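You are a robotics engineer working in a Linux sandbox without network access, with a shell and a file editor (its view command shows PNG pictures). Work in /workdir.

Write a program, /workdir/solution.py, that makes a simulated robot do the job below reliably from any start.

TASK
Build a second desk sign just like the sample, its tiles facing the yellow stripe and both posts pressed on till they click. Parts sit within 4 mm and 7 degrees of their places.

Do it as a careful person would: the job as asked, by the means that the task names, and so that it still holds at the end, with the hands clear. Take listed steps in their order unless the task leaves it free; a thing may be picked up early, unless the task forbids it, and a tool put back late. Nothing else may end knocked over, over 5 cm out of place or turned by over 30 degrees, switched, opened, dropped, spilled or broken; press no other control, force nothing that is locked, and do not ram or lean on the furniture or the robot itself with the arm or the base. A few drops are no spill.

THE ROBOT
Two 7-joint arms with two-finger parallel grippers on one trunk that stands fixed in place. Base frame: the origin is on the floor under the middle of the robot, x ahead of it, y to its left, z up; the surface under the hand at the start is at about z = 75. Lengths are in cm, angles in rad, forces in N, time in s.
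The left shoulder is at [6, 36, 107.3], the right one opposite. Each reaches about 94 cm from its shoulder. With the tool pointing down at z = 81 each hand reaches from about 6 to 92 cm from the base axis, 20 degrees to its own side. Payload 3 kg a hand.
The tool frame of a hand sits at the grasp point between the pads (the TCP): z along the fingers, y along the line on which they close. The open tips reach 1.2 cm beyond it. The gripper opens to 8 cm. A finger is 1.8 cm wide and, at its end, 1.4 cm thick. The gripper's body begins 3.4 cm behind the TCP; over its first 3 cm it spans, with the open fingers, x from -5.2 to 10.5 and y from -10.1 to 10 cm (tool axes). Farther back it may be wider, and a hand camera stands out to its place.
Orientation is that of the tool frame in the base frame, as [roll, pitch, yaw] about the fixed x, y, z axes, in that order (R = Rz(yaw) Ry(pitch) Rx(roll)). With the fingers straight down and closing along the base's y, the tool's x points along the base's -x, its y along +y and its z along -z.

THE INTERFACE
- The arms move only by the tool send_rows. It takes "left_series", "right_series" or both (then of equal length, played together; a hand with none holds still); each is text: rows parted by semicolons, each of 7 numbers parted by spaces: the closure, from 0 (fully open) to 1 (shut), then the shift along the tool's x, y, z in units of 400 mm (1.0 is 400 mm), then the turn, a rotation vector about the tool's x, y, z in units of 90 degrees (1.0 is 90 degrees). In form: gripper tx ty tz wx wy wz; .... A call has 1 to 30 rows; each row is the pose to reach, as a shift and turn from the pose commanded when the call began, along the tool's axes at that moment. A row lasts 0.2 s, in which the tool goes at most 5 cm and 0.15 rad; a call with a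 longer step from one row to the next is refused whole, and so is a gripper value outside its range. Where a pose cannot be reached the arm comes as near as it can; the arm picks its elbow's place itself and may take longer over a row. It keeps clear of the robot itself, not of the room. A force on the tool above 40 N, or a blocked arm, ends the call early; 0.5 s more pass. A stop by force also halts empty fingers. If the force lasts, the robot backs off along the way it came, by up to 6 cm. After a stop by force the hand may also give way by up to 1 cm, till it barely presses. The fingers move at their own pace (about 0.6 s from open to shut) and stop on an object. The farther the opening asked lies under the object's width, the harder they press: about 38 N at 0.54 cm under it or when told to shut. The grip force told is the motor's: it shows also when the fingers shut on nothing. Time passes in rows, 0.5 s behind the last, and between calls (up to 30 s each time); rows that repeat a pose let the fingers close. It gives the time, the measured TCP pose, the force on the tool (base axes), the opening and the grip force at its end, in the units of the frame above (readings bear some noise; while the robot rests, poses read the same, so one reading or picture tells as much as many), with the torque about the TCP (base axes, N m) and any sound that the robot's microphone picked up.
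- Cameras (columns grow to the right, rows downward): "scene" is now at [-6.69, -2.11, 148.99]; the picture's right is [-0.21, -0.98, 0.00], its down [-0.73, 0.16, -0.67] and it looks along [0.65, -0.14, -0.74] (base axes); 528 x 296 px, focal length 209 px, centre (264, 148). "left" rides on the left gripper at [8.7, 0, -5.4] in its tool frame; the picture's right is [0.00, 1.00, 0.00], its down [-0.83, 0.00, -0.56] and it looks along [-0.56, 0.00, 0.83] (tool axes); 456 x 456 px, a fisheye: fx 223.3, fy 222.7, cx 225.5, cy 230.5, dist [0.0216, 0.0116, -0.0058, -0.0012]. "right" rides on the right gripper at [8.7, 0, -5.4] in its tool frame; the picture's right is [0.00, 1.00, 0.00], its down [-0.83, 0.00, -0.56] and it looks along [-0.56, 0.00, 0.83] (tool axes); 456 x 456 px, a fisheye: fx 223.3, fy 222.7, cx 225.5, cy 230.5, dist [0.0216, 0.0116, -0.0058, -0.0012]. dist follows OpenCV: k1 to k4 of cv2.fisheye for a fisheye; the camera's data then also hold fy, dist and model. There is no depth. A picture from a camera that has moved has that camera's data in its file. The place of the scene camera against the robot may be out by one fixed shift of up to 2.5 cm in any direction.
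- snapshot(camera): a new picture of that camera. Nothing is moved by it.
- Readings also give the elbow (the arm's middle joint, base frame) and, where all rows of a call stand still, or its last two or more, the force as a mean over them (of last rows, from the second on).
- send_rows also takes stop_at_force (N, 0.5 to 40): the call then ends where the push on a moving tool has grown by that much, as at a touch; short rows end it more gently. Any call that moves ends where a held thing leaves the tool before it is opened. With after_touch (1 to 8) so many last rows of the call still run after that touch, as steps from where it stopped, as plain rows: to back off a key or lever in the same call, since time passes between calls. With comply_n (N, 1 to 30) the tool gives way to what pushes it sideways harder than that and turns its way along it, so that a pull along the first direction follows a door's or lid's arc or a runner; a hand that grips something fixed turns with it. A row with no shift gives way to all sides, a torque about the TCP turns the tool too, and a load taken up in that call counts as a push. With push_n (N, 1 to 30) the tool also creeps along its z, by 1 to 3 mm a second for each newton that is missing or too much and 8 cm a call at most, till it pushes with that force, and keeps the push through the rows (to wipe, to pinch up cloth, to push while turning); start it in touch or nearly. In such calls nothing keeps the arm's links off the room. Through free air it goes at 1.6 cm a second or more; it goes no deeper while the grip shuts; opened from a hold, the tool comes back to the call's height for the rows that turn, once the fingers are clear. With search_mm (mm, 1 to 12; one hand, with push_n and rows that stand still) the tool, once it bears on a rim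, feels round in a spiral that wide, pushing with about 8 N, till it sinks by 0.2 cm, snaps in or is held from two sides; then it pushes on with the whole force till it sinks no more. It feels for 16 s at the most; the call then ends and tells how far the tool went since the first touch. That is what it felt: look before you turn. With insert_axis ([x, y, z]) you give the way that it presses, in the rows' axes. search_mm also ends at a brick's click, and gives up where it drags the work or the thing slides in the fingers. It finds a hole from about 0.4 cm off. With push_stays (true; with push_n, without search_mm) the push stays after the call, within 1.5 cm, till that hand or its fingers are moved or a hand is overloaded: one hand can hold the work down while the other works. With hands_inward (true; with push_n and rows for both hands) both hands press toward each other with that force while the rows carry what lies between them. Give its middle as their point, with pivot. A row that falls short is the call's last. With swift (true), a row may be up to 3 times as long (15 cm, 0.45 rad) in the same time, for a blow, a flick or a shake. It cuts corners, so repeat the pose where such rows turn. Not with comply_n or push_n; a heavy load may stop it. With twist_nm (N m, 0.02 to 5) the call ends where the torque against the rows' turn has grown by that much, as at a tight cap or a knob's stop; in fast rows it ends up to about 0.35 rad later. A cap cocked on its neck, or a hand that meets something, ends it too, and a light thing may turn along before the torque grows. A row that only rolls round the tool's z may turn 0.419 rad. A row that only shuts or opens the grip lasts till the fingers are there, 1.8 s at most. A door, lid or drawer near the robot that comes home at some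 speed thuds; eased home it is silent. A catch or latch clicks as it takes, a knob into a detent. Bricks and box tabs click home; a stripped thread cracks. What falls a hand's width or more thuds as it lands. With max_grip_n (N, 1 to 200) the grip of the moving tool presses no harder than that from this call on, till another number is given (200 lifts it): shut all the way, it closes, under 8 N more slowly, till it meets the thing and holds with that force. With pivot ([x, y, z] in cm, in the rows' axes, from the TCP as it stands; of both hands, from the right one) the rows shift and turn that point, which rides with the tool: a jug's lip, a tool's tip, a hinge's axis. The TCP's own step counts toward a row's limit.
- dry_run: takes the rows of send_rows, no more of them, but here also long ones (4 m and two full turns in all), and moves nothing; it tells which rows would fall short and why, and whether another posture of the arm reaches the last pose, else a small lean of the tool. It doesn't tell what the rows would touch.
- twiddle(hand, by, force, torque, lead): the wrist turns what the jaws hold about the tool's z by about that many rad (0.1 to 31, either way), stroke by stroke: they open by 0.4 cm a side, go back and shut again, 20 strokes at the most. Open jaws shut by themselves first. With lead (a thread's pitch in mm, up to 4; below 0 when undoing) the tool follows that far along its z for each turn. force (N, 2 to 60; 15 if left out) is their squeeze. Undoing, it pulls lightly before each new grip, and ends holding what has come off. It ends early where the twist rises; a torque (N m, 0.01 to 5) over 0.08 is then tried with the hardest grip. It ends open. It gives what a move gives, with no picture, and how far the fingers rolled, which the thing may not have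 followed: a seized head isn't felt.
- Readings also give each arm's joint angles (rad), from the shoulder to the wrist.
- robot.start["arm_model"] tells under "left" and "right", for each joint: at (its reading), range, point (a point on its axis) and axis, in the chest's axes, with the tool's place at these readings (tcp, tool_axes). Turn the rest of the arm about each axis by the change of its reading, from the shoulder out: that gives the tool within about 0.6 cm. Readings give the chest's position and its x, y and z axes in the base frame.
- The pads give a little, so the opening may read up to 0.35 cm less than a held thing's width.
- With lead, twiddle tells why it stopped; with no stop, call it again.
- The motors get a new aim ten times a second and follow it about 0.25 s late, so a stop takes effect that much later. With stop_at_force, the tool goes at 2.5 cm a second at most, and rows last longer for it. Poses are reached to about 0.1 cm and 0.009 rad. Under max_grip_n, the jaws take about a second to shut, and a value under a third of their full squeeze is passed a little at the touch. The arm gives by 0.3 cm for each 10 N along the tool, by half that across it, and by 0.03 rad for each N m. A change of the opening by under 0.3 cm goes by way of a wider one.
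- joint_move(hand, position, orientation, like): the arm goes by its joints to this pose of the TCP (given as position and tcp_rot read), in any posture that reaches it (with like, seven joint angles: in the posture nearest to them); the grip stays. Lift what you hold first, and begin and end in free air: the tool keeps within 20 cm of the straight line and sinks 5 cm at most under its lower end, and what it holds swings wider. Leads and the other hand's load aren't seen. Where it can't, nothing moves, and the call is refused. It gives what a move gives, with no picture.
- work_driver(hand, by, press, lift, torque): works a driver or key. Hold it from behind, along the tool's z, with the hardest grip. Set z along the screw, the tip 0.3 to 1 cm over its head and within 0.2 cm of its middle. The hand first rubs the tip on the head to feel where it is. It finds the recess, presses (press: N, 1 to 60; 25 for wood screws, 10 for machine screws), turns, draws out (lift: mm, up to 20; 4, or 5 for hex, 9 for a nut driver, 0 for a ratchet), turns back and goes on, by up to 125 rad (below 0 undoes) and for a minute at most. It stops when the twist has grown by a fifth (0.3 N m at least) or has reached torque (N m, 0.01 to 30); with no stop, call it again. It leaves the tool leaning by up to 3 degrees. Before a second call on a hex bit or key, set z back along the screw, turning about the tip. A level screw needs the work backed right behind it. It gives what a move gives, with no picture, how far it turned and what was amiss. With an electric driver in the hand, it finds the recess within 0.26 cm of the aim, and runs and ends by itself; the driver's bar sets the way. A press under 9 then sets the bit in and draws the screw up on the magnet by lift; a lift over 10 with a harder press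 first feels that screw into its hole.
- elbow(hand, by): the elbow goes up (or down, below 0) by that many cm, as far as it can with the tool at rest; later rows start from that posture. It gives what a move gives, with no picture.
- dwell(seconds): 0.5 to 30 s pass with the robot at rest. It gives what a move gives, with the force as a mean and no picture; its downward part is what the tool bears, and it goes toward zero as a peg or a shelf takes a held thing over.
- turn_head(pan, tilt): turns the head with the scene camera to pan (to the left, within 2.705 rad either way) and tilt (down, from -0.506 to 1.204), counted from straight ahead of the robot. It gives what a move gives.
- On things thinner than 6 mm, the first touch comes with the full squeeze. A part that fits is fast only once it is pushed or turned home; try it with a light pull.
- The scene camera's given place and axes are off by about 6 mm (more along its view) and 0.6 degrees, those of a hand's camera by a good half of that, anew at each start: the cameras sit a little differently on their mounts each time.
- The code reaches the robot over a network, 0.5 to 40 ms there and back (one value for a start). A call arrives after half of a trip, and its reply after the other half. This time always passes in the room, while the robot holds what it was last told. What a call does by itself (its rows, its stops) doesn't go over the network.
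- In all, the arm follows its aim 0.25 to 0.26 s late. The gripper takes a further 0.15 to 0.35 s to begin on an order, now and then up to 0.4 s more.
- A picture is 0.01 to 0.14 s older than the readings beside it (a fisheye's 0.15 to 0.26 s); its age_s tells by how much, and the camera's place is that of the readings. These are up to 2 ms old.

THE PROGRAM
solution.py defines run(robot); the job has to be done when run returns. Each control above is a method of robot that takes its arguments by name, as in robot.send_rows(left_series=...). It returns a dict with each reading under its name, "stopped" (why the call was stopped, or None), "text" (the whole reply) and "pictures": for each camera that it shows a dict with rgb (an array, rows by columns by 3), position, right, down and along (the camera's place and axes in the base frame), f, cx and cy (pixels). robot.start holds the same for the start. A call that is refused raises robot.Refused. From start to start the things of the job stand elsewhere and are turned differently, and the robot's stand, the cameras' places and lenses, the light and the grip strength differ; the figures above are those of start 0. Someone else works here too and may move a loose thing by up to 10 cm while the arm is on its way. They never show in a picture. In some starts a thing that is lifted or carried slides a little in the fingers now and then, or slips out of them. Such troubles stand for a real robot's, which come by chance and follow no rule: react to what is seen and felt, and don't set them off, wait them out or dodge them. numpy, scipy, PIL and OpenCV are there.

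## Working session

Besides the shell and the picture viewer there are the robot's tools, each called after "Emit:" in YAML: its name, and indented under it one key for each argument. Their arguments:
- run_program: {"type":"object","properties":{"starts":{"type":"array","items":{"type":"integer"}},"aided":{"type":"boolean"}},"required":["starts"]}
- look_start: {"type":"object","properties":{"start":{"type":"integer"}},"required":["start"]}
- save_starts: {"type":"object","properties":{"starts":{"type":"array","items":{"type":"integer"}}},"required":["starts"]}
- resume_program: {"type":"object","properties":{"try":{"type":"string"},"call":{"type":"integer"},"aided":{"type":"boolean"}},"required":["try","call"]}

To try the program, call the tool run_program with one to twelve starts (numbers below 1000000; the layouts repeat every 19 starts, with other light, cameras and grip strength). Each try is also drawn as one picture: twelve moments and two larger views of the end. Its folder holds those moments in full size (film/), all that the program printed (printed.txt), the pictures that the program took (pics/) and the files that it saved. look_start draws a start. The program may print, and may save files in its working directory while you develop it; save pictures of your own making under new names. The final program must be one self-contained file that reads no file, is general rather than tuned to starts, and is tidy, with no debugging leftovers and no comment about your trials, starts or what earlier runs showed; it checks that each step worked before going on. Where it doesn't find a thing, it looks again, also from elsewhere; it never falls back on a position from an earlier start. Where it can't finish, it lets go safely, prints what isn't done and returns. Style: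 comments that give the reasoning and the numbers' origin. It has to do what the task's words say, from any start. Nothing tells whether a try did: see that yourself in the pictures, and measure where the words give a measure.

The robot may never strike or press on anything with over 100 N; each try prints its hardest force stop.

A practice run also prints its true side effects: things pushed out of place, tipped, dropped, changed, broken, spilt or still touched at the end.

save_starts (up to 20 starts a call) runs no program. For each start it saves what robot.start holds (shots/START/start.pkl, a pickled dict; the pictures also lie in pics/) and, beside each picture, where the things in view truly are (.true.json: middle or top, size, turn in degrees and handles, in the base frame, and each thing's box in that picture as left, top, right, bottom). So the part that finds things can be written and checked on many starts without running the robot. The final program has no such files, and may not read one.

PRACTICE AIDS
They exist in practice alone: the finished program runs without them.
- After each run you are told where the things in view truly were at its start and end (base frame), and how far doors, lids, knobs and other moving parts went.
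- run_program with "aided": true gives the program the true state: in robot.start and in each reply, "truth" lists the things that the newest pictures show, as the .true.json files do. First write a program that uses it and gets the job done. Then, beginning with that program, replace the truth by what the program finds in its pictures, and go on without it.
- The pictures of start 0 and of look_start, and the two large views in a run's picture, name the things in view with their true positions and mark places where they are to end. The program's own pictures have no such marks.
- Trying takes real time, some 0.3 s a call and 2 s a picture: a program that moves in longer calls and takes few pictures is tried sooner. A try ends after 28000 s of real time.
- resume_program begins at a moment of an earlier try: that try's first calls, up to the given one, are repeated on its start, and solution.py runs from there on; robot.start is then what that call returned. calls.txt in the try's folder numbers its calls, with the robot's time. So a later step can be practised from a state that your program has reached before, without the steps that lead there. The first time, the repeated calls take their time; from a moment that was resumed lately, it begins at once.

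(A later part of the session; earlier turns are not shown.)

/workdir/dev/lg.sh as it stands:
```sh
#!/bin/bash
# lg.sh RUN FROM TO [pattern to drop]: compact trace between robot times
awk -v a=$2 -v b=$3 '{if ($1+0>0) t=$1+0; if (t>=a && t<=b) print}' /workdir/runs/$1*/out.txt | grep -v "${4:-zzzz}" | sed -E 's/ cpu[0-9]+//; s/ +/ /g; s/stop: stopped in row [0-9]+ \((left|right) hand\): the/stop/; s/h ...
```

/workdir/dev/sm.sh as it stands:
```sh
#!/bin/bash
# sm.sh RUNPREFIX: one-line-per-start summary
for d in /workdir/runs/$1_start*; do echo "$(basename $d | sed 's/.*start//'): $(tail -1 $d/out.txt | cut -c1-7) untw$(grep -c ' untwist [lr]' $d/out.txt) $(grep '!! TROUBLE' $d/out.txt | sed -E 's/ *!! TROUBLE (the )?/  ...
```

Emit:
run_program:
  starts: [113,114,115,116,117,120,121,122,125,127,128,131]
  aided: true

```text
start 113: the program ran to its end; ended at 880 s after 583 calls; force stops 0; side effects: none; picture: runs/020_start113/film.png
truly, at the start (base frame, cm): sign foot middle [69.8, -4.4, 76.5], turned 76.0 degrees; number eight tile middle [63.2, 28.0, 79.0], turned -86.0 degrees; number two tile middle [64.2, 14.8, 79.0], turned -86.0 degrees; arrow tile middle [71.6, 28.6, 79.0], turned -86.0 degrees; number four tile middle [72.1, 22.0, 79.0], turned -86.0 degrees; top rail middle [65.5, -41.1, 75.8], turned 6.0 degrees; sign post middle [56.4, -2.1, 77.7], turned 87.0 degrees; sign post middle [69.5, -23.6, 78.9], turned -20.0 degrees; number three tile middle [63.7, 21.4, 79.0], turned -86.0 degrees; tile holder middle [67.9, 21.7, 76.1], turned -86.0 degrees; number six tile middle [72.6, 15.5, 79.0], turned -86.0 degrees; post holder middle [60.5, -27.3, 76.0], turned -93.0 degrees; front right aerial middle [92.0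, 35.3, 82.0], turned to -16.2 degrees (shut 0.0, open -75.0); sample sign middle [83.6, -41.5, 80.2], turned -99.0 degrees; clear tape roll middle [85.1, -17.2, 75.6], turned -90.0 degrees; network plug middle [92.6, 42.9, 77.9], turned -99.0 degrees
truly, at the end (base frame, cm): sign foot middle [69.7, -4.5, 76.5], turned 76.0 degrees; number eight tile middle [70.2, -2.4, 78.8], turned 76.0 degrees; number two tile middle [68.1, -10.9, 78.8], turned 76.0 degrees; arrow tile middle [71.3, 2.0, 78.8], turned 76.0 degrees; number four tile middle [69.1, -6.7, 78.8], turned 76.0 degrees; top rail middle [69.7, -4.4, 81.6], turned 76.0 degrees; sign post middle [72.0, 5.1, 79.8], turned 118.0 degrees; sign post middle [67.3, -14.1, 79.8], turned -41.0 degrees; sample sign middle [83.6, -41.5, 80.2], turned -99.0 degrees; stapler arm middle [58.1, -75.0, 79.1], turned to -0.0 degrees (shut 0.0, open 9.0); post holder middle [60.5, -27.3, 76.0], turned -93.0 degrees; front right aerial middle [92.0, 35.3, 82.0], turned to -16.2 degrees (shut 0.0, open -75.0); number three tile middle [63.7, 21.4, 79.0], turned -86.0 degrees; stapler middle [58.0, -75.0, 76.6], turned -20.0 degrees; network plug middle [92.6, 42.9, 77.9], turned -99.0 degrees; highlighter middle [74.0, -75.0, 75.9], turned -10.0 degrees
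truly, parts that move: front right aerial turns from 0 (shut) to -75 (open) degrees: -16.2 at the start, -16.2 to -16.2 on the way, -16.2 at the end; stapler arm turns from 0 (shut) to 9 (open) degrees: -0 at the start, -0 to -0 on the way, -0 at the end; right aerial turns from 0 (shut) to -75 (open) degrees: -5.1 at the start, -5.1 to -5.1 on the way, -5.1 at the end; router power button slides from 0 (shut) to 2 (open) mm: -0 at the start, -0 to -0 on the way, -0 at the end; tape end slides from 0 (shut) to 90 (open) mm: 0 at the start, 0 to 0 on the way, 0 at the end; front left aerial turns from 0 (shut) to 75 (open) degrees: 63.7 at the start, 63.7 to 63.7 on the way, 63.7 at the end; wi-fi button slides from 0 (shut) to 2 (open) mm: -0 at the start, -0 to -0 on the way, -0 at the end; pairing button slides from 0 (shut) to 2 (open) mm: -0 at the start, -0 to -0 on the way, -0 at the end
The sign is built.

start 114: the program ran to its end; ended at 651 s after 433 calls; force stops 0; side effects: none; picture: runs/020_start114/film.png
truly, at the start (base frame, cm): sign foot middle [59.7, -15.8, 76.5], turned -84.0 degrees; number eight tile middle [55.9, 23.5, 79.0], turned -79.0 degrees; number two tile middle [58.4, 10.5, 79.0], turned -79.0 degrees; arrow tile middle [64.2, 25.1, 79.0], turned -79.0 degrees; number four tile middle [65.4, 18.6, 79.0], turned -79.0 degrees; top rail middle [60.6, -40.4, 77.0], turned 144.0 degrees; sign post middle [68.7, -13.1, 77.7], turned -90.0 degrees; sign post middle [51.9, -21.8, 77.7], turned 152.0 degrees; number three tile middle [57.2, 17.0, 79.0], turned -79.0 degrees; number six tile middle [66.7, 12.1, 79.0], turned -79.0 degrees; tile holder middle [61.3, 17.8, 76.1], turned -79.0 degrees; post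 holder middle [57.3, -35.4, 76.0], turned -94.0 degrees; front right aerial middle [87.0, 30.3, 82.0], turned to -16.2 degrees (shut 0.0, open -75.0); network plug middle [87.6, 37.9, 77.9], turned -99.0 degrees; right aerial middle [95.8, 26.2, 82.4], turned to -5.1 degrees (shut 0.0, open -75.0); clear tape roll middle [80.1, -22.2, 75.6], turned -90.0 degrees
truly, at the end (base frame, cm): sign foot middle [60.4, -9.7, 76.5], turned -84.0 degrees; number eight tile middle [60.6, -11.8, 78.8], turned -84.0 degrees; number two tile middle [59.7, -3.0, 78.8], turned -84.0 degrees; arrow tile middle [61.1, -16.2, 78.8], turned -84.0 degrees; number four tile middle [60.2, -7.4, 78.8], turned -84.0 degrees; top rail middle [60.3, -9.7, 81.6], turned 96.0 degrees; sign post middle [59.4, 0.1, 79.8], turned -123.0 degrees; sign post middle [61.4, -19.5, 79.8], turned 129.0 degrees; post holder middle [57.3, -35.4, 76.0], turned -94.0 degrees; sample sign middle [81.3, -38.0, 80.2], turned -69.0 degrees; network plug middle [87.6, 37.9, 77.9], turned -99.0 degrees; front right aerial middle [87.0, 30.3, 82.0], turned to -16.2 degrees (shut 0.0, open -75.0); sticky note middle [94.0, 41.5, 81.4], turned -88.0 degrees; stapler arm middle [53.1, -80.1, 79.1], turned to -0.0 degrees (shut 0.0, open 9.0); left aerial middle [100.4, 48.6, 83.5], turned to -11.8 degrees (shut 0.0, open -75.0); highlighter middle [69.0, -80.0, 75.9], turned -10.0 degrees
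truly, parts that move: front right aerial turns from 0 (shut) to -75 (open) degrees: -16.2 at the start, -16.2 to -16.2 on the way, -16.2 at the end; right aerial turns from 0 (shut) to -75 (open) degrees: -5.1 at the start, -5.1 to -5.1 on the way, -5.1 at the end; front left aerial turns from 0 (shut) to 75 (open) degrees: 63.7 at the start, 63.7 to 63.7 on the way, 63.7 at the end; left aerial turns from 0 (shut) to -75 (open) degrees: -11.8 at the start, -11.8 to -11.8 on the way, -11.8 at the end; stapler arm turns from 0 (shut) to 9 (open) degrees: -0 at the start, -0 to -0 on the way, -0 at the end; router power button slides from 0 (shut) to 2 (open) mm: -0 at the start, -0 to -0 on the way, -0 at the end; tape end slides from 0 (shut) to 90 (open) mm: 0 at the start, 0 to 0 on the way, 0 at the end; pairing button slides from 0 (shut) to 2 (open) mm: -0 at the start, -0 to -0 on the way, -0 at the end
The sign is built.

start 115: the program ran to its end; ended at 1322 s after 838 calls; force stops 0; side effects: none; picture: runs/020_start115/film.png
truly, at the start (base frame, cm): sign foot middle [62.6, 8.3, 76.5], turned -161.0 degrees; number eight tile middle [67.2, 36.2, 79.0], turned -88.0 degrees; number two tile middle [67.6, 23.0, 79.0], turned -88.0 degrees; arrow tile middle [75.6, 36.5, 79.0], turned -88.0 degrees; number four tile middle [75.8, 29.9, 79.0], turned -88.0 degrees; top rail middle [82.5, -21.0, 76.1], turned -85.0 degrees; sign post middle [84.1, 5.0, 77.7], turned -26.0 degrees; sign post middle [71.5, -3.6, 77.7], turned -95.0 degrees; post holder middle [68.5, -20.0, 76.0], turned -90.0 degrees; number three tile middle [67.4, 29.6, 79.0], turned -88.0 degrees; tile holder middle [71.6, 29.7, 76.1], turned -88.0 degrees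; number six tile middle [76.0, 23.3, 79.0], turned -88.0 degrees; clear tape roll middle [90.1, -7.2, 75.6], turned -90.0 degrees; sample sign middle [92.5, -23.9, 80.2], turned -106.0 degrees; empty tape core middle [92.2, 8.3, 78.7], turned 100.0 degrees; tape dispenser middle [91.2, 8.7, 77.6], turned -90.0 degrees
truly, at the end (base frame, cm): sign foot middle [62.4, 8.3, 76.5], turned -161.0 degrees; number eight tile middle [60.4, 7.6, 78.8], turned -161.0 degrees; number two tile middle [68.7, 10.5, 78.8], turned -161.0 degrees; arrow tile middle [56.0, 6.1, 78.8], turned -161.0 degrees; number four tile middle [64.5, 9.0, 78.8], turned -161.0 degrees; top rail middle [62.3, 8.3, 81.6], turned 19.0 degrees; sign post middle [71.7, 11.5, 79.8], turned -35.0 degrees; sign post middle [53.1, 5.1, 79.8], turned -130.0 degrees; stapler arm middle [63.1, -65.1, 79.1], turned to -0.0 degrees (shut 0.0, open 9.0); number three tile middle [67.4, 29.6, 79.0], turned -89.0 degrees; stapler middle [63.0, -65.0, 76.6], turned -20.0 degrees; highlighter middle [79.0, -65.0, 75.9], turned -10.0 degrees; tile holder middle [71.6, 29.7, 76.1], turned -88.0 degrees; number six tile middle [76.0, 23.3, 79.0], turned -88.0 degrees; pen middle [73.0, -75.0, 75.5], turned -65.0 degrees; front right aerial middle [97.0, 45.3, 82.0], turned to -16.2 degrees (shut 0.0, open -75.0)
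truly, parts that move: front right aerial turns from 0 (shut) to -75 (open) degrees: -16.2 at the start, -16.2 to -16.2 on the way, -16.2 at the end; stapler arm turns from 0 (shut) to 9 (open) degrees: -0 at the start, -0 to -0 on the way, -0 at the end; tape end slides from 0 (shut) to 90 (open) mm: 0 at the start, 0 to 0 on the way, 0 at the end; cable flap turns from 0 (shut) to 100 (open) degrees: 27 at the start, 27 to 27 on the way, 27 at the end; right aerial turns from 0 (shut) to -75 (open) degrees: -5.1 at the start, -5.1 to -5.1 on the way, -5.1 at the end
The sign is built.

start 116: the program ran to its end; ended at 1054 s after 667 calls; force stops 0; side effects: none; picture: runs/020_start116/film.png
truly, at the start (base frame, cm): sign foot middle [57.9, -3.5, 76.5], turned -63.0 degrees; number eight tile middle [64.1, 26.1, 79.0], turned -83.0 degrees; number two tile middle [65.7, 13.0, 79.0], turned -83.0 degrees; arrow tile middle [72.4, 27.1, 79.0], turned -83.0 degrees; number four tile middle [73.3, 20.6, 79.0], turned -83.0 degrees; top rail middle [71.7, -40.3, 76.6], turned 116.0 degrees; sign post middle [61.8, -22.0, 75.8], turned -175.0 degrees; sign post middle [68.6, -21.9, 77.7], turned -125.0 degrees; number three tile middle [64.9, 19.5, 79.0], turned -83.0 degrees; post holder middle [67.7, -30.4, 76.0], turned -90.0 degrees; number six tile middle [74.1, 14.0, 79.0], turned -83.0 degrees; tile holder middle [69.1, 20.1, 76.1], turned -83.0 degrees
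truly, at the end (base frame, cm): sign foot middle [57.8, -3.4, 76.5], turned -63.0 degrees; number eight tile middle [58.8, -5.3, 78.8], turned -63.0 degrees; number two tile middle [54.8, 2.5, 78.8], turned -63.0 degrees; arrow tile middle [60.8, -9.3, 78.8], turned -63.0 degrees; number four tile middle [56.8, -1.4, 78.8], turned -63.0 degrees; top rail middle [57.8, -3.5, 81.6], turned -63.0 degrees; sign post middle [53.3, 5.3, 79.8], turned 156.0 degrees; sign post middle [62.3, -12.2, 79.8], turned -161.0 degrees; post holder middle [67.7, -30.4, 76.0], turned -90.0 degrees; stapler arm middle [63.1, -75.1, 79.1], turned to -0.0 degrees (shut 0.0, open 9.0); stapler middle [63.0, -75.0, 76.6], turned -20.0 degrees; sample sign middle [90.4, -34.8, 80.2], turned -85.0 degrees; number three tile middle [64.9, 19.5, 79.0], turned -83.0 degrees; highlighter middle [79.0, -75.0, 75.9], turned -10.0 degrees; tile holder middle [69.1, 20.1, 76.1], turned -83.0 degrees; front right aerial middle [97.0, 35.3, 82.0], turned to -16.2 degrees (shut 0.0, open -75.0)
truly, parts that move: front right aerial turns from 0 (shut) to -75 (open) degrees: -16.2 at the start, -16.2 to -16.2 on the way, -16.2 at the end; stapler arm turns from 0 (shut) to 9 (open) degrees: -0 at the start, -0 to -0 on the way, -0 at the end; router power button slides from 0 (shut) to 2 (open) mm: -0 at the start, -0 to -0 on the way, -0 at the end; tape end slides from 0 (shut) to 90 (open) mm: 0 at the start, 0 to 0 on the way, 0 at the end; right aerial turns from 0 (shut) to -75 (open) degrees: -5.1 at the start, -5.1 to -5.1 on the way, -5.1 at the end
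The sign is built.

start 117: the program ran to its end; ended at 1777 s after 1054 calls; force stops 0; side effects: none; picture: runs/020_start117/film.png
truly, at the start (base frame, cm): sign foot middle [65.5, -5.7, 76.5], turned -94.0 degrees; number eight tile middle [53.3, 29.3, 79.0], turned -91.0 degrees; number two tile middle [53.0, 16.1, 79.0], turned -91.0 degrees; arrow tile middle [61.7, 29.2, 79.0], turned -91.0 degrees; number four tile middle [61.5, 22.6, 79.0], turned -91.0 degrees; top rail middle [42.3, -6.4, 75.8], turned 81.0 degrees; sign post middle [51.3, 2.8, 77.7], turned 59.0 degrees; sign post middle [58.4, -37.3, 77.7], turned 135.0 degrees; number three tile middle [53.1, 22.7, 79.0], turned -91.0 degrees; number six tile middle [61.4, 16.0, 79.0], turned -91.0 degrees; tile holder middle [57.3, 22.7, 76.1], turned -91.0 degrees; post holder middle [51.6, -26.5, 76.0], turned -91.0 degrees; front right aerial middle [82.0, 35.3, 82.0], turned to -16.2 degrees (shut 0.0, open -75.0); clear tape roll middle [75.1, -17.2, 75.6], turned -90.0 degrees; empty tape core middle [77.2, -1.7, 78.7], turned 100.0 degrees; tape spindle middle [77.2, -1.3, 78.7], turned 90.0 degrees
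truly, at the end (base frame, cm): sign foot middle [65.3, -5.8, 76.5], turned -94.0 degrees; number eight tile middle [65.2, -7.9, 78.8], turned -94.0 degrees; number two tile middle [65.8, 0.9, 78.8], turned -94.0 degrees; arrow tile middle [64.9, -12.5, 78.8], turned -94.0 degrees; number four tile middle [65.5, -3.5, 78.8], turned -94.0 degrees; top rail middle [65.4, -5.8, 81.6], turned 86.0 degrees; sign post middle [66.0, 4.1, 79.8], turned 148.0 degrees; sign post middle [64.7, -15.6, 79.8], turned 102.0 degrees; sample sign middle [74.2, -38.7, 80.2], turned -79.0 degrees; front right aerial middle [82.0, 35.3, 82.0], turned to -16.2 degrees (shut 0.0, open -75.0); front left aerial middle [88.2, 60.4, 79.9], turned to 63.7 degrees (shut 0.0, open 75.0); left aerial middle [95.4, 53.6, 83.5], turned to -11.8 degrees (shut 0.0, open -75.0); highlighter middle [64.0, -75.0, 75.9], turned -10.0 degrees; right aerial middle [90.8, 31.2, 82.4], turned to -5.1 degrees (shut 0.0, open -75.0); number three tile middle [53.1, 22.7, 79.0], turned -91.0 degrees; post holder middle [51.6, -26.5, 76.0], turned -91.0 degrees
truly, parts that move: front right aerial turns from 0 (shut) to -75 (open) degrees: -16.2 at the start, -16.2 to -16.2 on the way, -16.2 at the end; front left aerial turns from 0 (shut) to 75 (open) degrees: 63.7 at the start, 63.7 to 63.7 on the way, 63.7 at the end; left aerial turns from 0 (shut) to -75 (open) degrees: -11.8 at the start, -11.8 to -11.8 on the way, -11.8 at the end; right aerial turns from 0 (shut) to -75 (open) degrees: -5.1 at the start, -5.1 to -5.1 on the way, -5.1 at the end; router power button slides from 0 (shut) to 2 (open) mm: -0 at the start, -0 to -0 on the way, -0 at the end; wi-fi button slides from 0 (shut) to 2 (open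) mm: -0 at the start, -0 to -0 on the way, -0 at the end; tape end slides from 0 (shut) to 90 (open) mm: 0 at the start, 0 to 0 on the way, 0 at the end; rear right aerial turns from 0 (shut) to 75 (open) degrees: 8.5 at the start, 8.5 to 8.5 on the way, 8.5 at the end
The sign is built.

start 120: the program ran to its end; ended at 254 s after 119 calls; force stops 0; side effects: none; picture: runs/020_start120/film.png
truly, at the start (base frame, cm): sign foot middle [41.2, 8.0, 76.5], turned 102.0 degrees; number eight tile middle [51.3, 29.3, 79.0], turned -88.0 degrees; number two tile middle [51.7, 16.2, 79.0], turned -88.0 degrees; arrow tile middle [59.7, 29.6, 79.0], turned -88.0 degrees; number four tile middle [59.9, 23.0, 79.0], turned -88.0 degrees; top rail middle [54.3, -21.1, 75.8], turned 0.0 degrees; sign post middle [61.1, -24.8, 78.9], turned 136.0 degrees; sign post middle [44.8, -26.5, 78.9], turned -55.0 degrees; number three tile middle [51.5, 22.8, 79.0], turned -88.0 degrees; number six tile middle [60.1, 16.4, 79.0], turned -88.0 degrees; tile holder middle [55.7, 22.9, 76.1], turned -88.0 degrees; post holder middle [53.5, -30.0, 76.0], turned -90.0 degrees; front right aerial middle [82.0, 35.3, 82.0], turned to -16.2 degrees (shut 0.0, open -75.0); sample sign middle [72.8, -34.1, 80.2], turned -98.0 degrees; clear tape roll middle [75.1, -17.2, 75.6], turned -90.0 degrees; empty tape core middle [77.2, -1.7, 78.7], turned 100.0 degrees
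truly, at the end (base frame, cm): sign foot middle [41.2, 8.0, 76.5], turned 102.0 degrees; number eight tile middle [51.3, 29.3, 79.0], turned -88.0 degrees; number two tile middle [51.7, 16.2, 79.0], turned -88.0 degrees; arrow tile middle [59.7, 29.6, 79.0], turned -88.0 degrees; number four tile middle [59.9, 23.0, 79.0], turned -88.0 degrees; top rail middle [54.3, -21.1, 75.8], turned 0.0 degrees; sign post middle [61.1, -24.8, 78.9], turned 136.0 degrees; sign post middle [44.8, -26.5, 78.9], turned -55.0 degrees; number three tile middle [51.5, 22.8, 79.0], turned -88.0 degrees; number six tile middle [60.1, 16.4, 79.0], turned -88.0 degrees; tile holder middle [55.7, 22.9, 76.1], turned -88.0 degrees; front right aerial middle [82.0, 35.3, 82.0], turned to -16.2 degrees (shut 0.0, open -75.0); network plug middle [82.6, 42.9, 77.9], turned -99.0 degrees; router power plug middle [84.8, 52.3, 77.7], turned -99.0 degrees; router power button middle [85.1, 49.4, 77.9], slid to -0.0 (shut 0.0, open 0.2); sticky note middle [89.0, 46.5, 81.4], turned -88.0 degrees
truly, parts that move: front right aerial turns from 0 (shut) to -75 (open) degrees: -16.2 at the start, -16.2 to -16.2 on the way, -16.2 at the end; front left aerial turns from 0 (shut) to 75 (open) degrees: 63.7 at the start, 63.7 to 63.7 on the way, 63.7 at the end; left aerial turns from 0 (shut) to -75 (open) degrees: -11.8 at the start, -11.8 to -11.8 on the way, -11.8 at the end; right aerial turns from 0 (shut) to -75 (open) degrees: -5.1 at the start, -5.1 to -5.1 on the way, -5.1 at the end; rear right aerial turns from 0 (shut) to 75 (open) degrees: 8.5 at the start, 8.5 to 8.5 on the way, 8.5 at the end; router power button slides from 0 (shut) to 2 (open) mm: -0 at the start, -0 to -0 on the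 way, -0 at the end; wi-fi button slides from 0 (shut) to 2 (open) mm: -0 at the start, -0 to -0 on the way, -0 at the end; stapler arm turns from 0 (shut) to 9 (open) degrees: -0 at the start, -0 to -0 on the way, -0 at the end
EXCEPTION EXCEPTION
EXCEPTION                    ^^^^^^^^^^^^^^^^^^^^^^^^^^^^^^^^^^^^^^
RuntimeError: repeats: Looking again: a tile is not in sight.

start 121: the program ran to its end; ended at 1053 s after 652 calls; force stops 0; side effects: none; picture: runs/020_start121/film.png
truly, at the start (base frame, cm): sign foot middle [71.8, -0.3, 76.5], turned 87.0 degrees; number eight tile middle [68.6, 38.1, 79.0], turned -89.0 degrees; number two tile middle [68.9, 24.9, 79.0], turned -89.0 degrees; arrow tile middle [77.0, 38.3, 79.0], turned -89.0 degrees; number four tile middle [77.2, 31.7, 79.0], turned -89.0 degrees; top rail middle [81.9, -13.6, 76.1], turned 92.0 degrees; sign post middle [62.0, -2.1, 77.7], turned -27.0 degrees; sign post middle [69.2, -30.2, 77.7], turned 152.0 degrees; number three tile middle [68.8, 31.5, 79.0], turned -89.0 degrees; post holder middle [68.5, -20.0, 76.0], turned -90.0 degrees; tile holder middle [73.0, 31.6, 76.1], turned -89.0 degrees; number six tile middle [77.3, 25.1, 79.0], turned -89.0 degrees; clear tape roll middle [90.1, -7.2, 75.6], turned -90.0 degrees; sample sign middle [91.1, -24.8, 80.2], turned -81.0 degrees; tape dispenser middle [91.2, 8.7, 77.6], turned -90.0 degrees; front right aerial middle [97.0, 45.3, 82.0], turned to -16.2 degrees (shut 0.0, open -75.0)
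truly, at the end (base frame, cm): sign foot middle [71.8, -0.3, 76.5], turned 87.0 degrees; number eight tile middle [71.9, 1.9, 78.8], turned 87.0 degrees; number two tile middle [71.4, -6.9, 78.8], turned 87.0 degrees; arrow tile middle [72.1, 6.3, 78.8], turned 87.0 degrees; number four tile middle [71.6, -2.5, 78.8], turned 87.0 degrees; top rail middle [71.8, -0.2, 81.6], turned -93.0 degrees; sign post middle [71.3, -10.1, 79.8], turned -21.0 degrees; sign post middle [72.2, 9.6, 79.8], turned -153.0 degrees; stapler arm middle [63.1, -65.0, 79.1], turned to -0.0 degrees (shut 0.0, open 9.0); number three tile middle [68.7, 31.6, 79.0], turned -89.0 degrees; stapler middle [63.0, -65.0, 76.6], turned -20.0 degrees; tile holder middle [72.9, 31.6, 76.1], turned -89.0 degrees; highlighter middle [79.0, -65.0, 75.9], turned -10.0 degrees; number six tile middle [77.3, 25.1, 79.0], turned -89.0 degrees; pen middle [73.0, -75.0, 75.5], turned -65.0 degrees; front right aerial middle [97.0, 45.3, 82.0], turned to -16.2 degrees (shut 0.0, open -75.0)
truly, parts that move: front right aerial turns from 0 (shut) to -75 (open) degrees: -16.2 at the start, -16.2 to -16.2 on the way, -16.2 at the end; stapler arm turns from 0 (shut) to 9 (open) degrees: -0 at the start, -0 to -0 on the way, -0 at the end; tape end slides from 0 (shut) to 90 (open) mm: 0 at the start, 0 to 0 on the way, 0 at the end; right aerial turns from 0 (shut) to -75 (open) degrees: -5.1 at the start, -5.1 to -5.1 on the way, -5.1 at the end; pairing button slides from 0 (shut) to 2 (open) mm: -0 at the start, -0 to -0 on the way, -0 at the end; wi-fi button slides from 0 (shut) to 2 (open) mm: -0 at the start, -0 to -0 on the way, -0 at the end
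The sign is built.

start 122: the program ran to its end; ended at 3089 s after 888 calls; force stops 0; side effects: none; picture: runs/020_start122/film.png
truly, at the start (base frame, cm): sign foot middle [78.9, -8.3, 76.5], turned -50.0 degrees; number eight tile middle [74.9, 30.5, 79.0], turned -89.0 degrees; number two tile middle [75.0, 17.3, 79.0], turned -89.0 degrees; arrow tile middle [83.3, 30.6, 79.0], turned -89.0 degrees; number four tile middle [83.3, 24.0, 79.0], turned -89.0 degrees; top rail middle [74.3, -21.3, 76.1], turned 5.0 degrees; sign post middle [59.6, -14.2, 77.7], turned -60.0 degrees; sign post middle [61.7, -0.5, 77.7], turned -91.0 degrees; number three tile middle [74.9, 23.9, 79.0], turned -89.0 degrees; post holder middle [72.0, -30.2, 76.0], turned -87.0 degrees; tile holder middle [79.1, 23.9, 76.1], turned -89.0 degrees; number six tile middle [83.4, 17.4, 79.0], turned -89.0 degrees
truly, at the end (base frame, cm): sign foot middle [85.5, -3.0, 76.5], turned -51.0 degrees; number eight tile middle [74.9, 30.5, 79.0], turned -89.0 degrees; number two tile middle [75.0, 17.3, 79.0], turned -89.0 degrees; arrow tile middle [83.3, 30.6, 79.0], turned -89.0 degrees; number four tile middle [83.3, 24.0, 79.0], turned -89.0 degrees; top rail middle [76.6, -10.4, 75.8], turned -55.0 degrees; sign post middle [75.0, -17.5, 77.7], turned -91.0 degrees; sign post middle [79.2, 4.6, 79.8], turned -87.0 degrees; post holder middle [72.0, -30.2, 76.0], turned -87.0 degrees; clear tape roll middle [95.1, -17.2, 75.6], turned -90.0 degrees; tape dispenser middle [96.2, -1.3, 77.6], turned -90.0 degrees; empty tape core middle [97.2, -1.7, 78.7], turned 100.0 degrees; sample sign middle [97.9, -33.7, 80.2], turned -69.0 degrees; number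 six tile middle [83.4, 17.4, 79.0], turned -89.0 degrees; number three tile middle [74.9, 23.9, 79.0], turned -89.0 degrees; tile holder middle [79.1, 23.9, 76.1], turned -89.0 degrees
truly, parts that move: front right aerial turns from 0 (shut) to -75 (open) degrees: -16.2 at the start, -16.2 to -16.2 on the way, -16.2 at the end; stapler arm turns from 0 (shut) to 9 (open) degrees: -0 at the start, -0 to -0 on the way, -0 at the end; tape end slides from 0 (shut) to 90 (open) mm: 0 at the start, 0 to 0 on the way, 0 at the end; right aerial turns from 0 (shut) to -75 (open) degrees: -5.1 at the start, -5.1 to -5.1 on the way, -5.1 at the end; cable flap turns from 0 (shut) to 100 (open) degrees: 27 at the start, 27 to 27 on the way, 27 at the end
EXCEPTION EXCEPTION
EXCEPTION ^^^^^^^^^^^^^^^^^
RuntimeError: repeats: Looking again: there is no way to bring the part for 'right post' to its seat.

start 125: the program ran to its end; ended at 1703 s after 936 calls; force stops 5, the hardest at 51 N; side effects: none; picture: runs/020_start125/film.png
truly, at the start (base frame, cm): sign foot middle [56.8, -0.3, 76.5], turned 108.0 degrees; number eight tile middle [58.5, 31.1, 79.0], turned -86.0 degrees; number two tile middle [59.4, 17.9, 79.0], turned -86.0 degrees; arrow tile middle [66.8, 31.7, 79.0], turned -86.0 degrees; number four tile middle [67.3, 25.1, 79.0], turned -86.0 degrees; top rail middle [66.3, -11.7, 76.5], turned 91.0 degrees; sign post middle [70.8, -11.5, 77.7], turned -151.0 degrees; sign post middle [59.0, -16.6, 77.7], turned -127.0 degrees; number three tile middle [58.9, 24.5, 79.0], turned -86.0 degrees; post holder middle [58.5, -25.0, 76.0], turned -90.0 degrees; tile holder middle [63.1, 24.8, 76.1], turned -86.0 degrees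; clear tape roll middle [80.1, -12.2, 75.6], turned -90.0 degrees; number six tile middle [67.7, 18.5, 79.0], turned -86.0 degrees; sample sign middle [79.7, -35.4, 80.2], turned -81.0 degrees; empty tape core middle [82.2, 3.4, 78.7], turned 100.0 degrees; tape spindle middle [82.2, 3.7, 78.7], turned 90.0 degrees
truly, at the end (base frame, cm): sign foot middle [56.8, -0.3, 76.5], turned 108.0 degrees; number eight tile middle [56.1, 1.8, 78.8], turned 108.0 degrees; number two tile middle [58.9, -6.6, 78.8], turned 108.0 degrees; arrow tile middle [54.7, 5.9, 78.8], turned 108.0 degrees; number four tile middle [57.5, -2.4, 78.8], turned 108.0 degrees; top rail middle [56.7, -0.2, 81.6], turned 108.0 degrees; sign post middle [53.7, 9.1, 79.8], turned -167.0 degrees; sign post middle [59.9, -9.6, 79.8], turned -141.0 degrees; front right aerial middle [87.1, 40.2, 82.1], turned to -15.3 degrees (shut 0.0, open -75.0); sample sign middle [79.7, -35.4, 80.2], turned -81.0 degrees; stapler arm middle [53.1, -70.0, 79.1], turned to -0.0 degrees (shut 0.0, open 9.0); highlighter middle [69.0, -70.0, 75.9], turned -10.0 degrees; stapler middle [53.0, -70.0, 76.6], turned -20.0 degrees; sticky note middle [94.0, 51.4, 81.4], turned -88.0 degrees; tile holder middle [63.1, 24.7, 76.1], turned -86.0 degrees; post holder middle [58.5, -25.0, 76.0], turned -90.0 degrees
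truly, parts that move: front right aerial turns from 0 (shut) to -75 (open) degrees: -16.2 at the start, -16.2 to -14.2 on the way, -15.3 at the end; right aerial turns from 0 (shut) to -75 (open) degrees: -5.1 at the start, -5.1 to -5.1 on the way, -5.1 at the end; stapler arm turns from 0 (shut) to 9 (open) degrees: -0 at the start, -0 to -0 on the way, -0 at the end; wi-fi button slides from 0 (shut) to 2 (open) mm: -0 at the start, -0 to -0 on the way, -0 at the end; router power button slides from 0 (shut) to 2 (open) mm: -0 at the start, -0 to -0 on the way, -0 at the end; tape end slides from 0 (shut) to 90 (open) mm: 0 at the start, 0 to 0 on the way, 0 at the end; front left aerial turns from 0 (shut) to 75 (open) degrees: 63.7 at the start, 63.7 to 63.7 on the way, 63.7 at the end; pairing button slides from 0 (shut) to 2 (open) mm: -0 at the start, -0 to -0 on the way, -0 at the end
The sign is built.

start 127: the program ran to its end; ended at 675 s after 441 calls; force stops 0; side effects: none; picture: runs/020_start127/film.png
truly, at the start (base frame, cm): sign foot middle [53.8, 4.7, 76.5], turned 103.0 degrees; number eight tile middle [60.6, 36.6, 79.0], turned -74.0 degrees; number two tile middle [64.3, 23.9, 79.0], turned -74.0 degrees; arrow tile middle [68.7, 38.9, 79.0], turned -74.0 degrees; number four tile middle [70.5, 32.6, 79.0], turned -74.0 degrees; top rail middle [77.3, -19.6, 75.8], turned 99.0 degrees; sign post middle [71.4, -4.6, 77.7], turned 118.0 degrees; sign post middle [67.6, -6.3, 77.7], turned -117.0 degrees; number three tile middle [62.4, 30.2, 79.0], turned -74.0 degrees; post holder middle [63.5, -20.0, 76.0], turned -90.0 degrees; tile holder middle [66.5, 31.4, 76.1], turned -74.0 degrees; number six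 tile middle [72.3, 26.2, 79.0], turned -74.0 degrees; clear tape roll middle [85.1, -7.2, 75.6], turned -90.0 degrees; sample sign middle [86.6, -24.7, 80.2], turned -90.0 degrees; empty tape core middle [87.2, 8.4, 78.7], turned 100.0 degrees; tape dispenser middle [86.2, 8.7, 77.6], turned -90.0 degrees
truly, at the end (base frame, cm): sign foot middle [53.8, 4.7, 76.5], turned 103.0 degrees; number eight tile middle [53.3, 6.8, 78.8], turned 103.0 degrees; number two tile middle [55.3, -1.8, 78.8], turned 103.0 degrees; arrow tile middle [52.4, 11.2, 78.8], turned 103.0 degrees; number four tile middle [54.3, 2.5, 78.8], turned 103.0 degrees; top rail middle [53.9, 4.8, 81.6], turned -77.0 degrees; sign post middle [51.6, 14.3, 79.8], turned 106.0 degrees; sign post middle [56.0, -4.9, 79.8], turned -129.0 degrees; stapler arm middle [58.1, -65.0, 79.1], turned to -0.0 degrees (shut 0.0, open 9.0); number three tile middle [62.4, 30.2, 79.0], turned -74.0 degrees; stapler middle [58.0, -65.0, 76.6], turned -20.0 degrees; highlighter middle [74.0, -65.0, 75.9], turned -10.0 degrees; tile holder middle [66.5, 31.4, 76.1], turned -74.0 degrees; front right aerial middle [92.0, 45.3, 82.0], turned to -16.2 degrees (shut 0.0, open -75.0); number six tile middle [72.3, 26.2, 79.0], turned -74.0 degrees; pen middle [68.0, -75.0, 75.5], turned -65.0 degrees
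truly, parts that move: front right aerial turns from 0 (shut) to -75 (open) degrees: -16.2 at the start, -16.2 to -16.2 on the way, -16.2 at the end; stapler arm turns from 0 (shut) to 9 (open) degrees: -0 at the start, -0 to -0 on the way, -0 at the end; tape end slides from 0 (shut) to 90 (open) mm: 0 at the start, 0 to 0 on the way, 0 at the end; right aerial turns from 0 (shut) to -75 (open) degrees: -5.1 at the start, -5.1 to -5.1 on the way, -5.1 at the end; pairing button slides from 0 (shut) to 2 (open) mm: -0 at the start, -0 to -0 on the way, -0 at the end; wi-fi button slides from 0 (shut) to 2 (open) mm: -0 at the start, -0 to -0 on the way, -0 at the end
The sign is built.

start 128: the program ran to its end; ended at 1135 s after 694 calls; force stops 0; side effects: none; picture: runs/020_start128/film.png
truly, at the start (base frame, cm): sign foot middle [61.3, 1.2, 76.5], turned 160.0 degrees; number eight tile middle [58.3, 32.3, 79.0], turned -97.0 degrees; number two tile middle [56.7, 19.2, 79.0], turned -97.0 degrees; arrow tile middle [66.7, 31.3, 79.0], turned -97.0 degrees; number four tile middle [65.9, 24.8, 79.0], turned -97.0 degrees; top rail middle [67.5, -23.6, 76.1], turned 76.0 degrees; sign post middle [44.7, -10.2, 77.7], turned -54.0 degrees; sign post middle [53.2, -36.0, 77.7], turned -164.0 degrees; post holder middle [53.5, -22.7, 76.0], turned -91.0 degrees; number three tile middle [57.5, 25.8, 79.0], turned -97.0 degrees; clear tape roll middle [80.1, -12.2, 75.6], turned -90.0 degrees; tile holder middle [61.7, 25.3, 76.1], turned -97.0 degrees; number six tile middle [65.1, 18.2, 79.0], turned -97.0 degrees; sample sign middle [84.1, -28.8, 80.2], turned -83.0 degrees; empty tape core middle [82.2, 3.3, 78.7], turned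 100.0 degrees; tape dispenser middle [81.2, 3.7, 77.6], turned -90.0 degrees
truly, at the end (base frame, cm): sign foot middle [61.3, 1.1, 76.5], turned 160.0 degrees; number eight tile middle [59.2, 1.8, 78.8], turned 160.0 degrees; number two tile middle [67.5, -1.2, 78.8], turned 160.0 degrees; arrow tile middle [55.0, 3.3, 78.8], turned 160.0 degrees; number four tile middle [63.4, 0.3, 78.8], turned 160.0 degrees; top rail middle [61.3, 1.1, 81.6], turned 160.0 degrees; sign post middle [70.5, -2.3, 79.8], turned -66.0 degrees; sign post middle [52.0, 4.4, 79.8], turned 166.0 degrees; front right aerial middle [87.0, 40.3, 82.0], turned to -16.2 degrees (shut 0.0, open -75.0); stapler arm middle [53.1, -70.1, 79.1], turned to -0.0 degrees (shut 0.0, open 9.0); highlighter middle [69.0, -70.0, 75.9], turned -10.0 degrees; number three tile middle [57.5, 25.8, 79.0], turned -97.0 degrees; stapler middle [53.0, -70.0, 76.6], turned -20.0 degrees; tile holder middle [61.7, 25.3, 76.1], turned -97.0 degrees; sample sign middle [84.1, -28.8, 80.2], turned -83.0 degrees; front left aerial middle [93.2, 65.4, 79.9], turned to 63.7 degrees (shut 0.0, open 75.0)
truly, parts that move: front right aerial turns from 0 (shut) to -75 (open) degrees: -16.2 at the start, -16.2 to -16.2 on the way, -16.2 at the end; stapler arm turns from 0 (shut) to 9 (open) degrees: -0 at the start, -0 to -0 on the way, -0 at the end; right aerial turns from 0 (shut) to -75 (open) degrees: -5.1 at the start, -5.1 to -5.1 on the way, -5.1 at the end; router power button slides from 0 (shut) to 2 (open) mm: -0 at the start, -0 to -0 on the way, -0 at the end; wi-fi button slides from 0 (shut) to 2 (open) mm: -0 at the start, -0 to -0 on the way, -0 at the end; tape end slides from 0 (shut) to 90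 (open) mm: 0 at the start, 0 to 0 on the way, 0 at the end; cable flap turns from 0 (shut) to 100 (open) degrees: 27 at the start, 27 to 27 on the way, 27 at the end; pairing button slides from 0 (shut) to 2 (open) mm: -0 at the start, -0 to -0 on the way, -0 at the end
The sign is built.

start 131: the program ran to its end; ended at 973 s after 608 calls; force stops 0; side effects: none; picture: runs/020_start131/film.png
truly, at the start (base frame, cm): sign foot middle [69.8, -4.5, 76.5], turned -127.0 degrees; number eight tile middle [68.3, 29.6, 79.0], turned -104.0 degrees; number two tile middle [65.2, 16.7, 79.0], turned -104.0 degrees; arrow tile middle [76.5, 27.6, 79.0], turned -104.0 degrees; number four tile middle [74.9, 21.2, 79.0], turned -104.0 degrees; top rail middle [65.2, -42.4, 76.5], turned -42.0 degrees; sign post middle [56.2, -24.1, 77.7], turned -87.0 degrees; sign post middle [60.3, -21.9, 75.8], turned 7.0 degrees; number three tile middle [66.8, 23.2, 79.0], turned -104.0 degrees; number six tile middle [73.4, 14.8, 79.0], turned -104.0 degrees; tile holder middle [70.8, 22.2, 76.1], turned -104.0 degrees; post holder middle [66.9, -30.3, 76.0], turned -89.0 degrees; front right aerial middle [97.0, 35.3, 82.0], turned to -16.2 degrees (shut 0.0, open -75.0); tape dispenser middle [91.2, -1.3, 77.6], turned -90.0 degrees; clear tape roll middle [90.1, -17.2, 75.6], turned -90.0 degrees; sample sign middle [93.1, -35.0, 80.2], turned -69.0 degrees
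truly, at the end (base frame, cm): sign foot middle [69.8, -4.5, 76.5], turned -127.0 degrees; number eight tile middle [68.5, -6.2, 78.8], turned -127.0 degrees; number two tile middle [73.8, 0.8, 78.8], turned -127.0 degrees; arrow tile middle [65.8, -9.7, 78.8], turned -127.0 degrees; number four tile middle [71.1, -2.7, 78.8], turned -127.0 degrees; top rail middle [69.7, -4.6, 81.6], turned 53.0 degrees; sign post middle [63.8, -12.3, 79.8], turned -101.0 degrees; sign post middle [75.7, 3.4, 79.8], turned 11.0 degrees; post holder middle [66.9, -30.3, 76.0], turned -89.0 degrees; stapler arm middle [63.1, -75.1, 79.1], turned to -0.0 degrees (shut 0.0, open 9.0); number three tile middle [66.7, 23.2, 79.0], turned -104.0 degrees; stapler middle [63.0, -75.0, 76.6], turned -20.0 degrees; tile holder middle [70.8, 22.2, 76.1], turned -104.0 degrees; highlighter middle [79.0, -75.0, 75.9], turned -10.0 degrees; sample sign middle [93.1, -35.0, 80.2], turned -69.0 degrees; front right aerial middle [97.0, 35.3, 82.0], turned to -16.2 degrees (shut 0.0, open -75.0)
truly, parts that move: front right aerial turns from 0 (shut) to -75 (open) degrees: -16.2 at the start, -16.2 to -16.2 on the way, -16.2 at the end; stapler arm turns from 0 (shut) to 9 (open) degrees: -0 at the start, -0 to -0 on the way, -0 at the end; router power button slides from 0 (shut) to 2 (open) mm: -0 at the start, -0 to -0 on the way, -0 at the end; tape end slides from 0 (shut) to 90 (open) mm: 0 at the start, 0 to 0 on the way, 0 at the end; cable flap turns from 0 (shut) to 100 (open) degrees: 27 at the start, 27 to 27 on the way, 27 at the end; right aerial turns from 0 (shut) to -75 (open) degrees: -5.1 at the start, -5.1 to -5.1 on the way, -5.1 at the end; wi-fi button slides from 0 (shut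) to 2 (open) mm: -0 at the start, -0 to -0 on the way, -0 at the end
The sign is built.
```

```bash
cd /workdir/dev; ./sm.sh 020 | cut -c1-900
```

```text
113:  880.5  untw0 210 post has slid in the fingers|301 post has slid in the fingers|818 part jams on the way into its seat|838 part jams on the way into its seat|
114:  651.3  untw0 
115: 1322.1  untw0 491 tile slipped out of the left hand|689 tile has slid in the fingers|957 part jams on the way into its seat|976 part jams on the way into its seat|994 part jams on the way into its seat|996 rail does not come to rest on the post|1084 a rail is not where it was seen|1245 part jams on the way into its seat|1264 part jams on the way into its seat|
116: 1054.2  untw0 269 post has slid in the fingers|478 tile has slid in the fingers|785 tile has slid in the fingers|
117: 1777.0  untw3 153 post slipped out of the right hand|263 a post is not where it was seen|728 tile slipped out of the left hand|880 tile slipped out of the right hand|1144 tile has slid in the fingers|1385 rail has slid in the fingers|1518 part jams on the way into its seat|1538 part jams on the way into its seat|1558 part jams on the way into its seat|1560 rail does not come to rest on the pos|1695 part jams on the way into its seat|1715 part jams on the way into its seat|
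120:  254.2  untw1 86 a tile is not in sight|142 a tile is not in sight|200 a tile is not in sight|254 a tile is not in sight|
121: 1053.2  untw0 401 tile has slid in the fingers|851 a rail is not where it was seen|
122: 3088.8  untw0 151 fingers did not close on the foot as t|983 there is no way to bring the part for |1682 there is no way to bring the part for|2385 there is no way to bring the part for|3088 there is no way to bring the part for|
125: 1702.6  untw1 341 tile slipped out of the left hand|443 a tile is not where it was seen|545 a tile is not where it was seen|696 left arm was stopped: stopped in row 3|784 left arm was stopped: stopped in row 3|876 left arm was stopped: stopped in row 2|971 left arm was stopped: stopped in row 2|1065 left arm was stopped: stopped in row |1158 fingers met something on their way do|
127:  674.5  untw0 
128: 1134.6  untw0 391 tile slipped out of the left hand|807 fingers met something on their way dow|931 rail slipped out of the right hand|1080 part jams on the way into its seat|
131:  972.8  untw0 176 post slipped out of the right hand|817 rail has slid in the fingers|
```

```bash
cd /workdir/dev; W=420 ./lg.sh 020_start120 0 260 | head -40
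```

```text
 0.0 free_hands
 6.1 survey 0
 57.4 = calibrate [-0.25 0.02 0.19 -0.32 0.07 0.12] P[41.2 8.04 75.] y101.9 [1. 0.95 1. 1.]
 86.6 = calibrate [-0.02 0.12 0.35 -0.09 0.16 0.11] P[41.2 8.02 75.] y102.2 [1. 0.95 1. 1.]
 86.6 = search post r100: post@[44.72 -26.47 78.] y5 up[0. 0. 1.] s0.97 | post@[61.06 -24.83 78.] y-2 up[0. 0. 1.] s0.80 | post@[51.86 14.78 78.] y1 up[0. 0. 1.] s0.39 | post@[51.35 28.33 77.79] y3 up[-0.05 1. -0.02] s0.33 | post@[51.48 21.3 78.] y10 up[0. 0. 1.] s0.32
 86.6 = search tile r100: tile@[51.63 16.12 79.] y89 up[0. 0. 1.] s0.74 | tile@[59.75 29.56 79.] y90 up[0. 0. 1.] s0.34 | tile@[59.85 22.92 79.] y89 up[0. 0. 1.] s0.33
 86.6 !! TROUBLE a tile is not in sight
 86.6 free_hands
 100.4 survey 1
 142.9 = locate_foot P[41.27 8.03 75.] y101.8
 142.9 = search post r100: post@[44.75 -26.44 78.] y-3 up[0. 0. 1.] s0.88 | post@[61.05 -24.82 78.] y-9 up[0. 0. 1.] s0.87 | post@[59.97 21.54 78.] y2 up[0. 0. 1.] s0.43 | post@[59.66 28.16 77.84] y2 up[0.05 1. 0.05] s0.41 | post@[59.98 17.66 78.] y-3 up[0. 0. 1.] s0.39 | post@[51.38 27. 78.1] y2 up[-0.04 0.99 0.11] s0.35 | post@[51.49 21.24 78.] y-1 up[0. 0. 1.] s0.32
 142.9 = search tile r100: tile@[51.72 16.12 79.] y92 up[0. 0. 1.] s0.43 | tile@[59.86 22.91 79.] y92 up[0. 0. 1.] s0.40 | tile@[60.07 16.35 79.] y92 up[0. 0. 1.] s0.39 | tile@[51.51 22.6 79.] y94 up[0. 0. 1.] s0.36 | tile@[51.33 29.16 79.] y95 up[0. 0. 1.] s0.35
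 142.9 !! TROUBLE a tile is not in sight
 142.9 free_hands
 155.5 survey 2
 188.0 untwist right
 190.8 = untwist [-0.23 0.22 0. 1.89 -0.01 1.04 -0.23]
 200.8 = locate_foot P[41.26 8.04 75.] y101.8
 200.8 = search post r100: post@[44.74 -26.43 78.] y-2 up[0. 0. 1.] s0.95 | post@[61.02 -24.79 78.] y-3 up[0. 0. 1.] s0.94 | post@[59.97 21.48 78.] y-3 up[0. 0. 1.] s0.38 | post@[51.54 27.81 78.] y1 up[0. 0. 1.] s0.36 | post@[59.65 28.07 78.] y-0 up[0. 0. 1.] s0.35
 200.8 = search tile r100: tile@[51.73 16.14 79.] y91 up[0. 0. 1.] s0.51 | tile@[51.39 29.22 79.] y92 up[0. 0. 1.] s0.50 | tile@[51.55 22.65 79.] y92 up[0. 0. 1.] s0.35 | tile@[59.69 29.54 79.] y92 up[0. 0. 1.] s0.34
 200.8 !! TROUBLE a tile is not in sight
 200.8 free_hands
 212.4 survey 3
 254.2 = locate_foot P[41.25 8.03 75.] y101.8
 254.2 = search post r100: post@[44.69 -26.49 78.] y-5 up[0. 0. 1.] s0.91 | post@[61.04 -24.82 78.] y2 up[0. 0. 1.] s0.82 | post@[59.84 22.65 77.91] y2 up[0.09 1. -0.02] s0.43 | post@[51.55 27.06 77.96] y5 up[-0.02 0.99 -0.11] s0.43 | post@[59.7 27.07 78.11] y0 up[0.05 0.99 0.09] s0.36 | post@[51.71 19.91 78.21] y2 up[-0.05 1. 0.05] s0.36 | post@[60.15 14.88 78.] y5 up[0. 0. 1.] s0.34
 254.2 = search tile r100: tile@[59.9 22.94 79.] y92 up[0. 0. 1.] s0.45 | tile@[60.13 16.38 79.] y91 up[0. 0. 1.] s0.43 | tile@[59.71 29.61 79.] y90 up[0. 0. 1.] s0.41 | tile@[51.7 16.12 79.] y92 up[0. 0. 1.] s0.38 | tile@[51.33 29.36 79.] y92 up[0. 0. 1.] s0.37
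 254.2 !! TROUBLE a tile is not in sight
 254.2 Traceback (most recent call last):
 File "solution.py", line 1923, in run
 job.survey(again)
 ~~~~~~~~~~^^^^^^^
 File "solution.py", line 1980, in g
 try: r = f(*a, **k)
 ~^^^^^^^^^
 File "solution.py", line 1549, in survey
 self.take_stock(views, again)
 ~~~~~~~~~~~~~~~^^^^^^^^^^^^^^
 File "solution.py", line 1506, in take_stock
 raise Trouble(f"a {kind} is not in sight")
<run_path>.Trouble: a tile is not in sight
```

```bash
cd /workdir/dev; cat t30.py show.py; cat t32.py
```

```text
exec(open('/workdir/dev/data.py').read()); exec(src(1,2,3,4,5,6,7))
def loadf(run,want=lambda l:True,most=40):
    log=pickle.load(open(glob.glob('/workdir/runs/'+run+'*')[0]+'/log.pkl','rb')); H={n:FakeHand(n) for n in('left','right')}; V=[]
    for l in log:
        h=H[l['hand']]; h.camera_fix=l['fix'] if np.any(l['fix']) else h.camera_fix
        if not want(l) or len(V)>=most: continue
        h.pose=Pose(*l['tool']); h.opening=l['opening']
        v=View(dict(LENS,rgb=l['raw']),h); v.tag=l['tag']; v.truth=l['truth']; v.t=l['t']; v.raw=l['raw']; V.append(v)
    return V
def crop(v,p,half=70,s=3):
    c=np.clip(v.project(np.array(p,float)).round().astype(int),half,456-half); im=v.raw[c[1]-half:c[1]+half,c[0]-half:c[0]+half][::-1,::-1]
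    return cv2.resize(np.clip(im*1.3,0,255).astype(np.uint8),None,fx=s,fy=s,interpolation=cv2.INTER_CUBIC)
import pickle,sys,numpy as np,cv2
def sheet(ims,cols,path,labels=None):
    h=max(i.shape[0] for i in ims); w=max(i.shape[1] for i in ims)
    rows=(len(ims)+cols-1)//cols
    W=np.zeros((rows*h,cols*w,3),np.uint8)
    for k,i in enumerate(ims):
        i=np.ascontiguousarray(i if i.ndim==3 else np.dstack([i]*3)).astype(np.uint8)
        if labels: cv2.putText(i,str(labels[k]),(3,14),0,0.5,(255,255,0),1)
        W[(k//cols)*h:(k//cols)*h+i.shape[0],(k%cols)*w:(k%cols)*w+i.shape[1]]=i
    cv2.imwrite(path,W[...,::-1])
def up(rgb,s=2,crop=(0,456,60,456),gain=1.3):
    im=rgb[::-1,::-1][crop[2]:crop[3],crop[0]:crop[1]]
    im=np.clip(im.astype(float)*gain,0,255).astype(np.uint8)
    return cv2.resize(im,None,fx=s,fy=s,interpolation=cv2.INTER_CUBIC)
exec(open('tplan.py').read().split("if __name__")[0])
for k in map(int,sys.argv[1:]):
    V=loadc(k,['survey','cal']); foot,sample,rail,posts,tiles=true_parts(k,V); j=Job(RB); j.foot,j.sample=foot,sample; o=[]; t=time.time()
    for kind,true,most in(('post',posts,2),('tile',tiles,None),('rail',[rail],1)):
        f=j.search(V,kind,foot.pose.p,100); ok=[p for p in f if p.score>SURE[kind]][:most]; j.loose+=ok
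        e=[min(np.linalg.norm(p.pose.p-q.pose.p) for q in true) for p in f]
        o.append('%s %d/%d min%.2f err%.2f false%.2f'%(kind,sum(x<1 for x in e[:len(ok)]),len(ok),min(p.score for p in ok),max(e[:len(ok)]),max([p.score for p,x in zip(f,e) if x>1.5]+[0])))
    print(k,' | '.join(o),'%.0fs'%(time.time()-t),flush=True)
```

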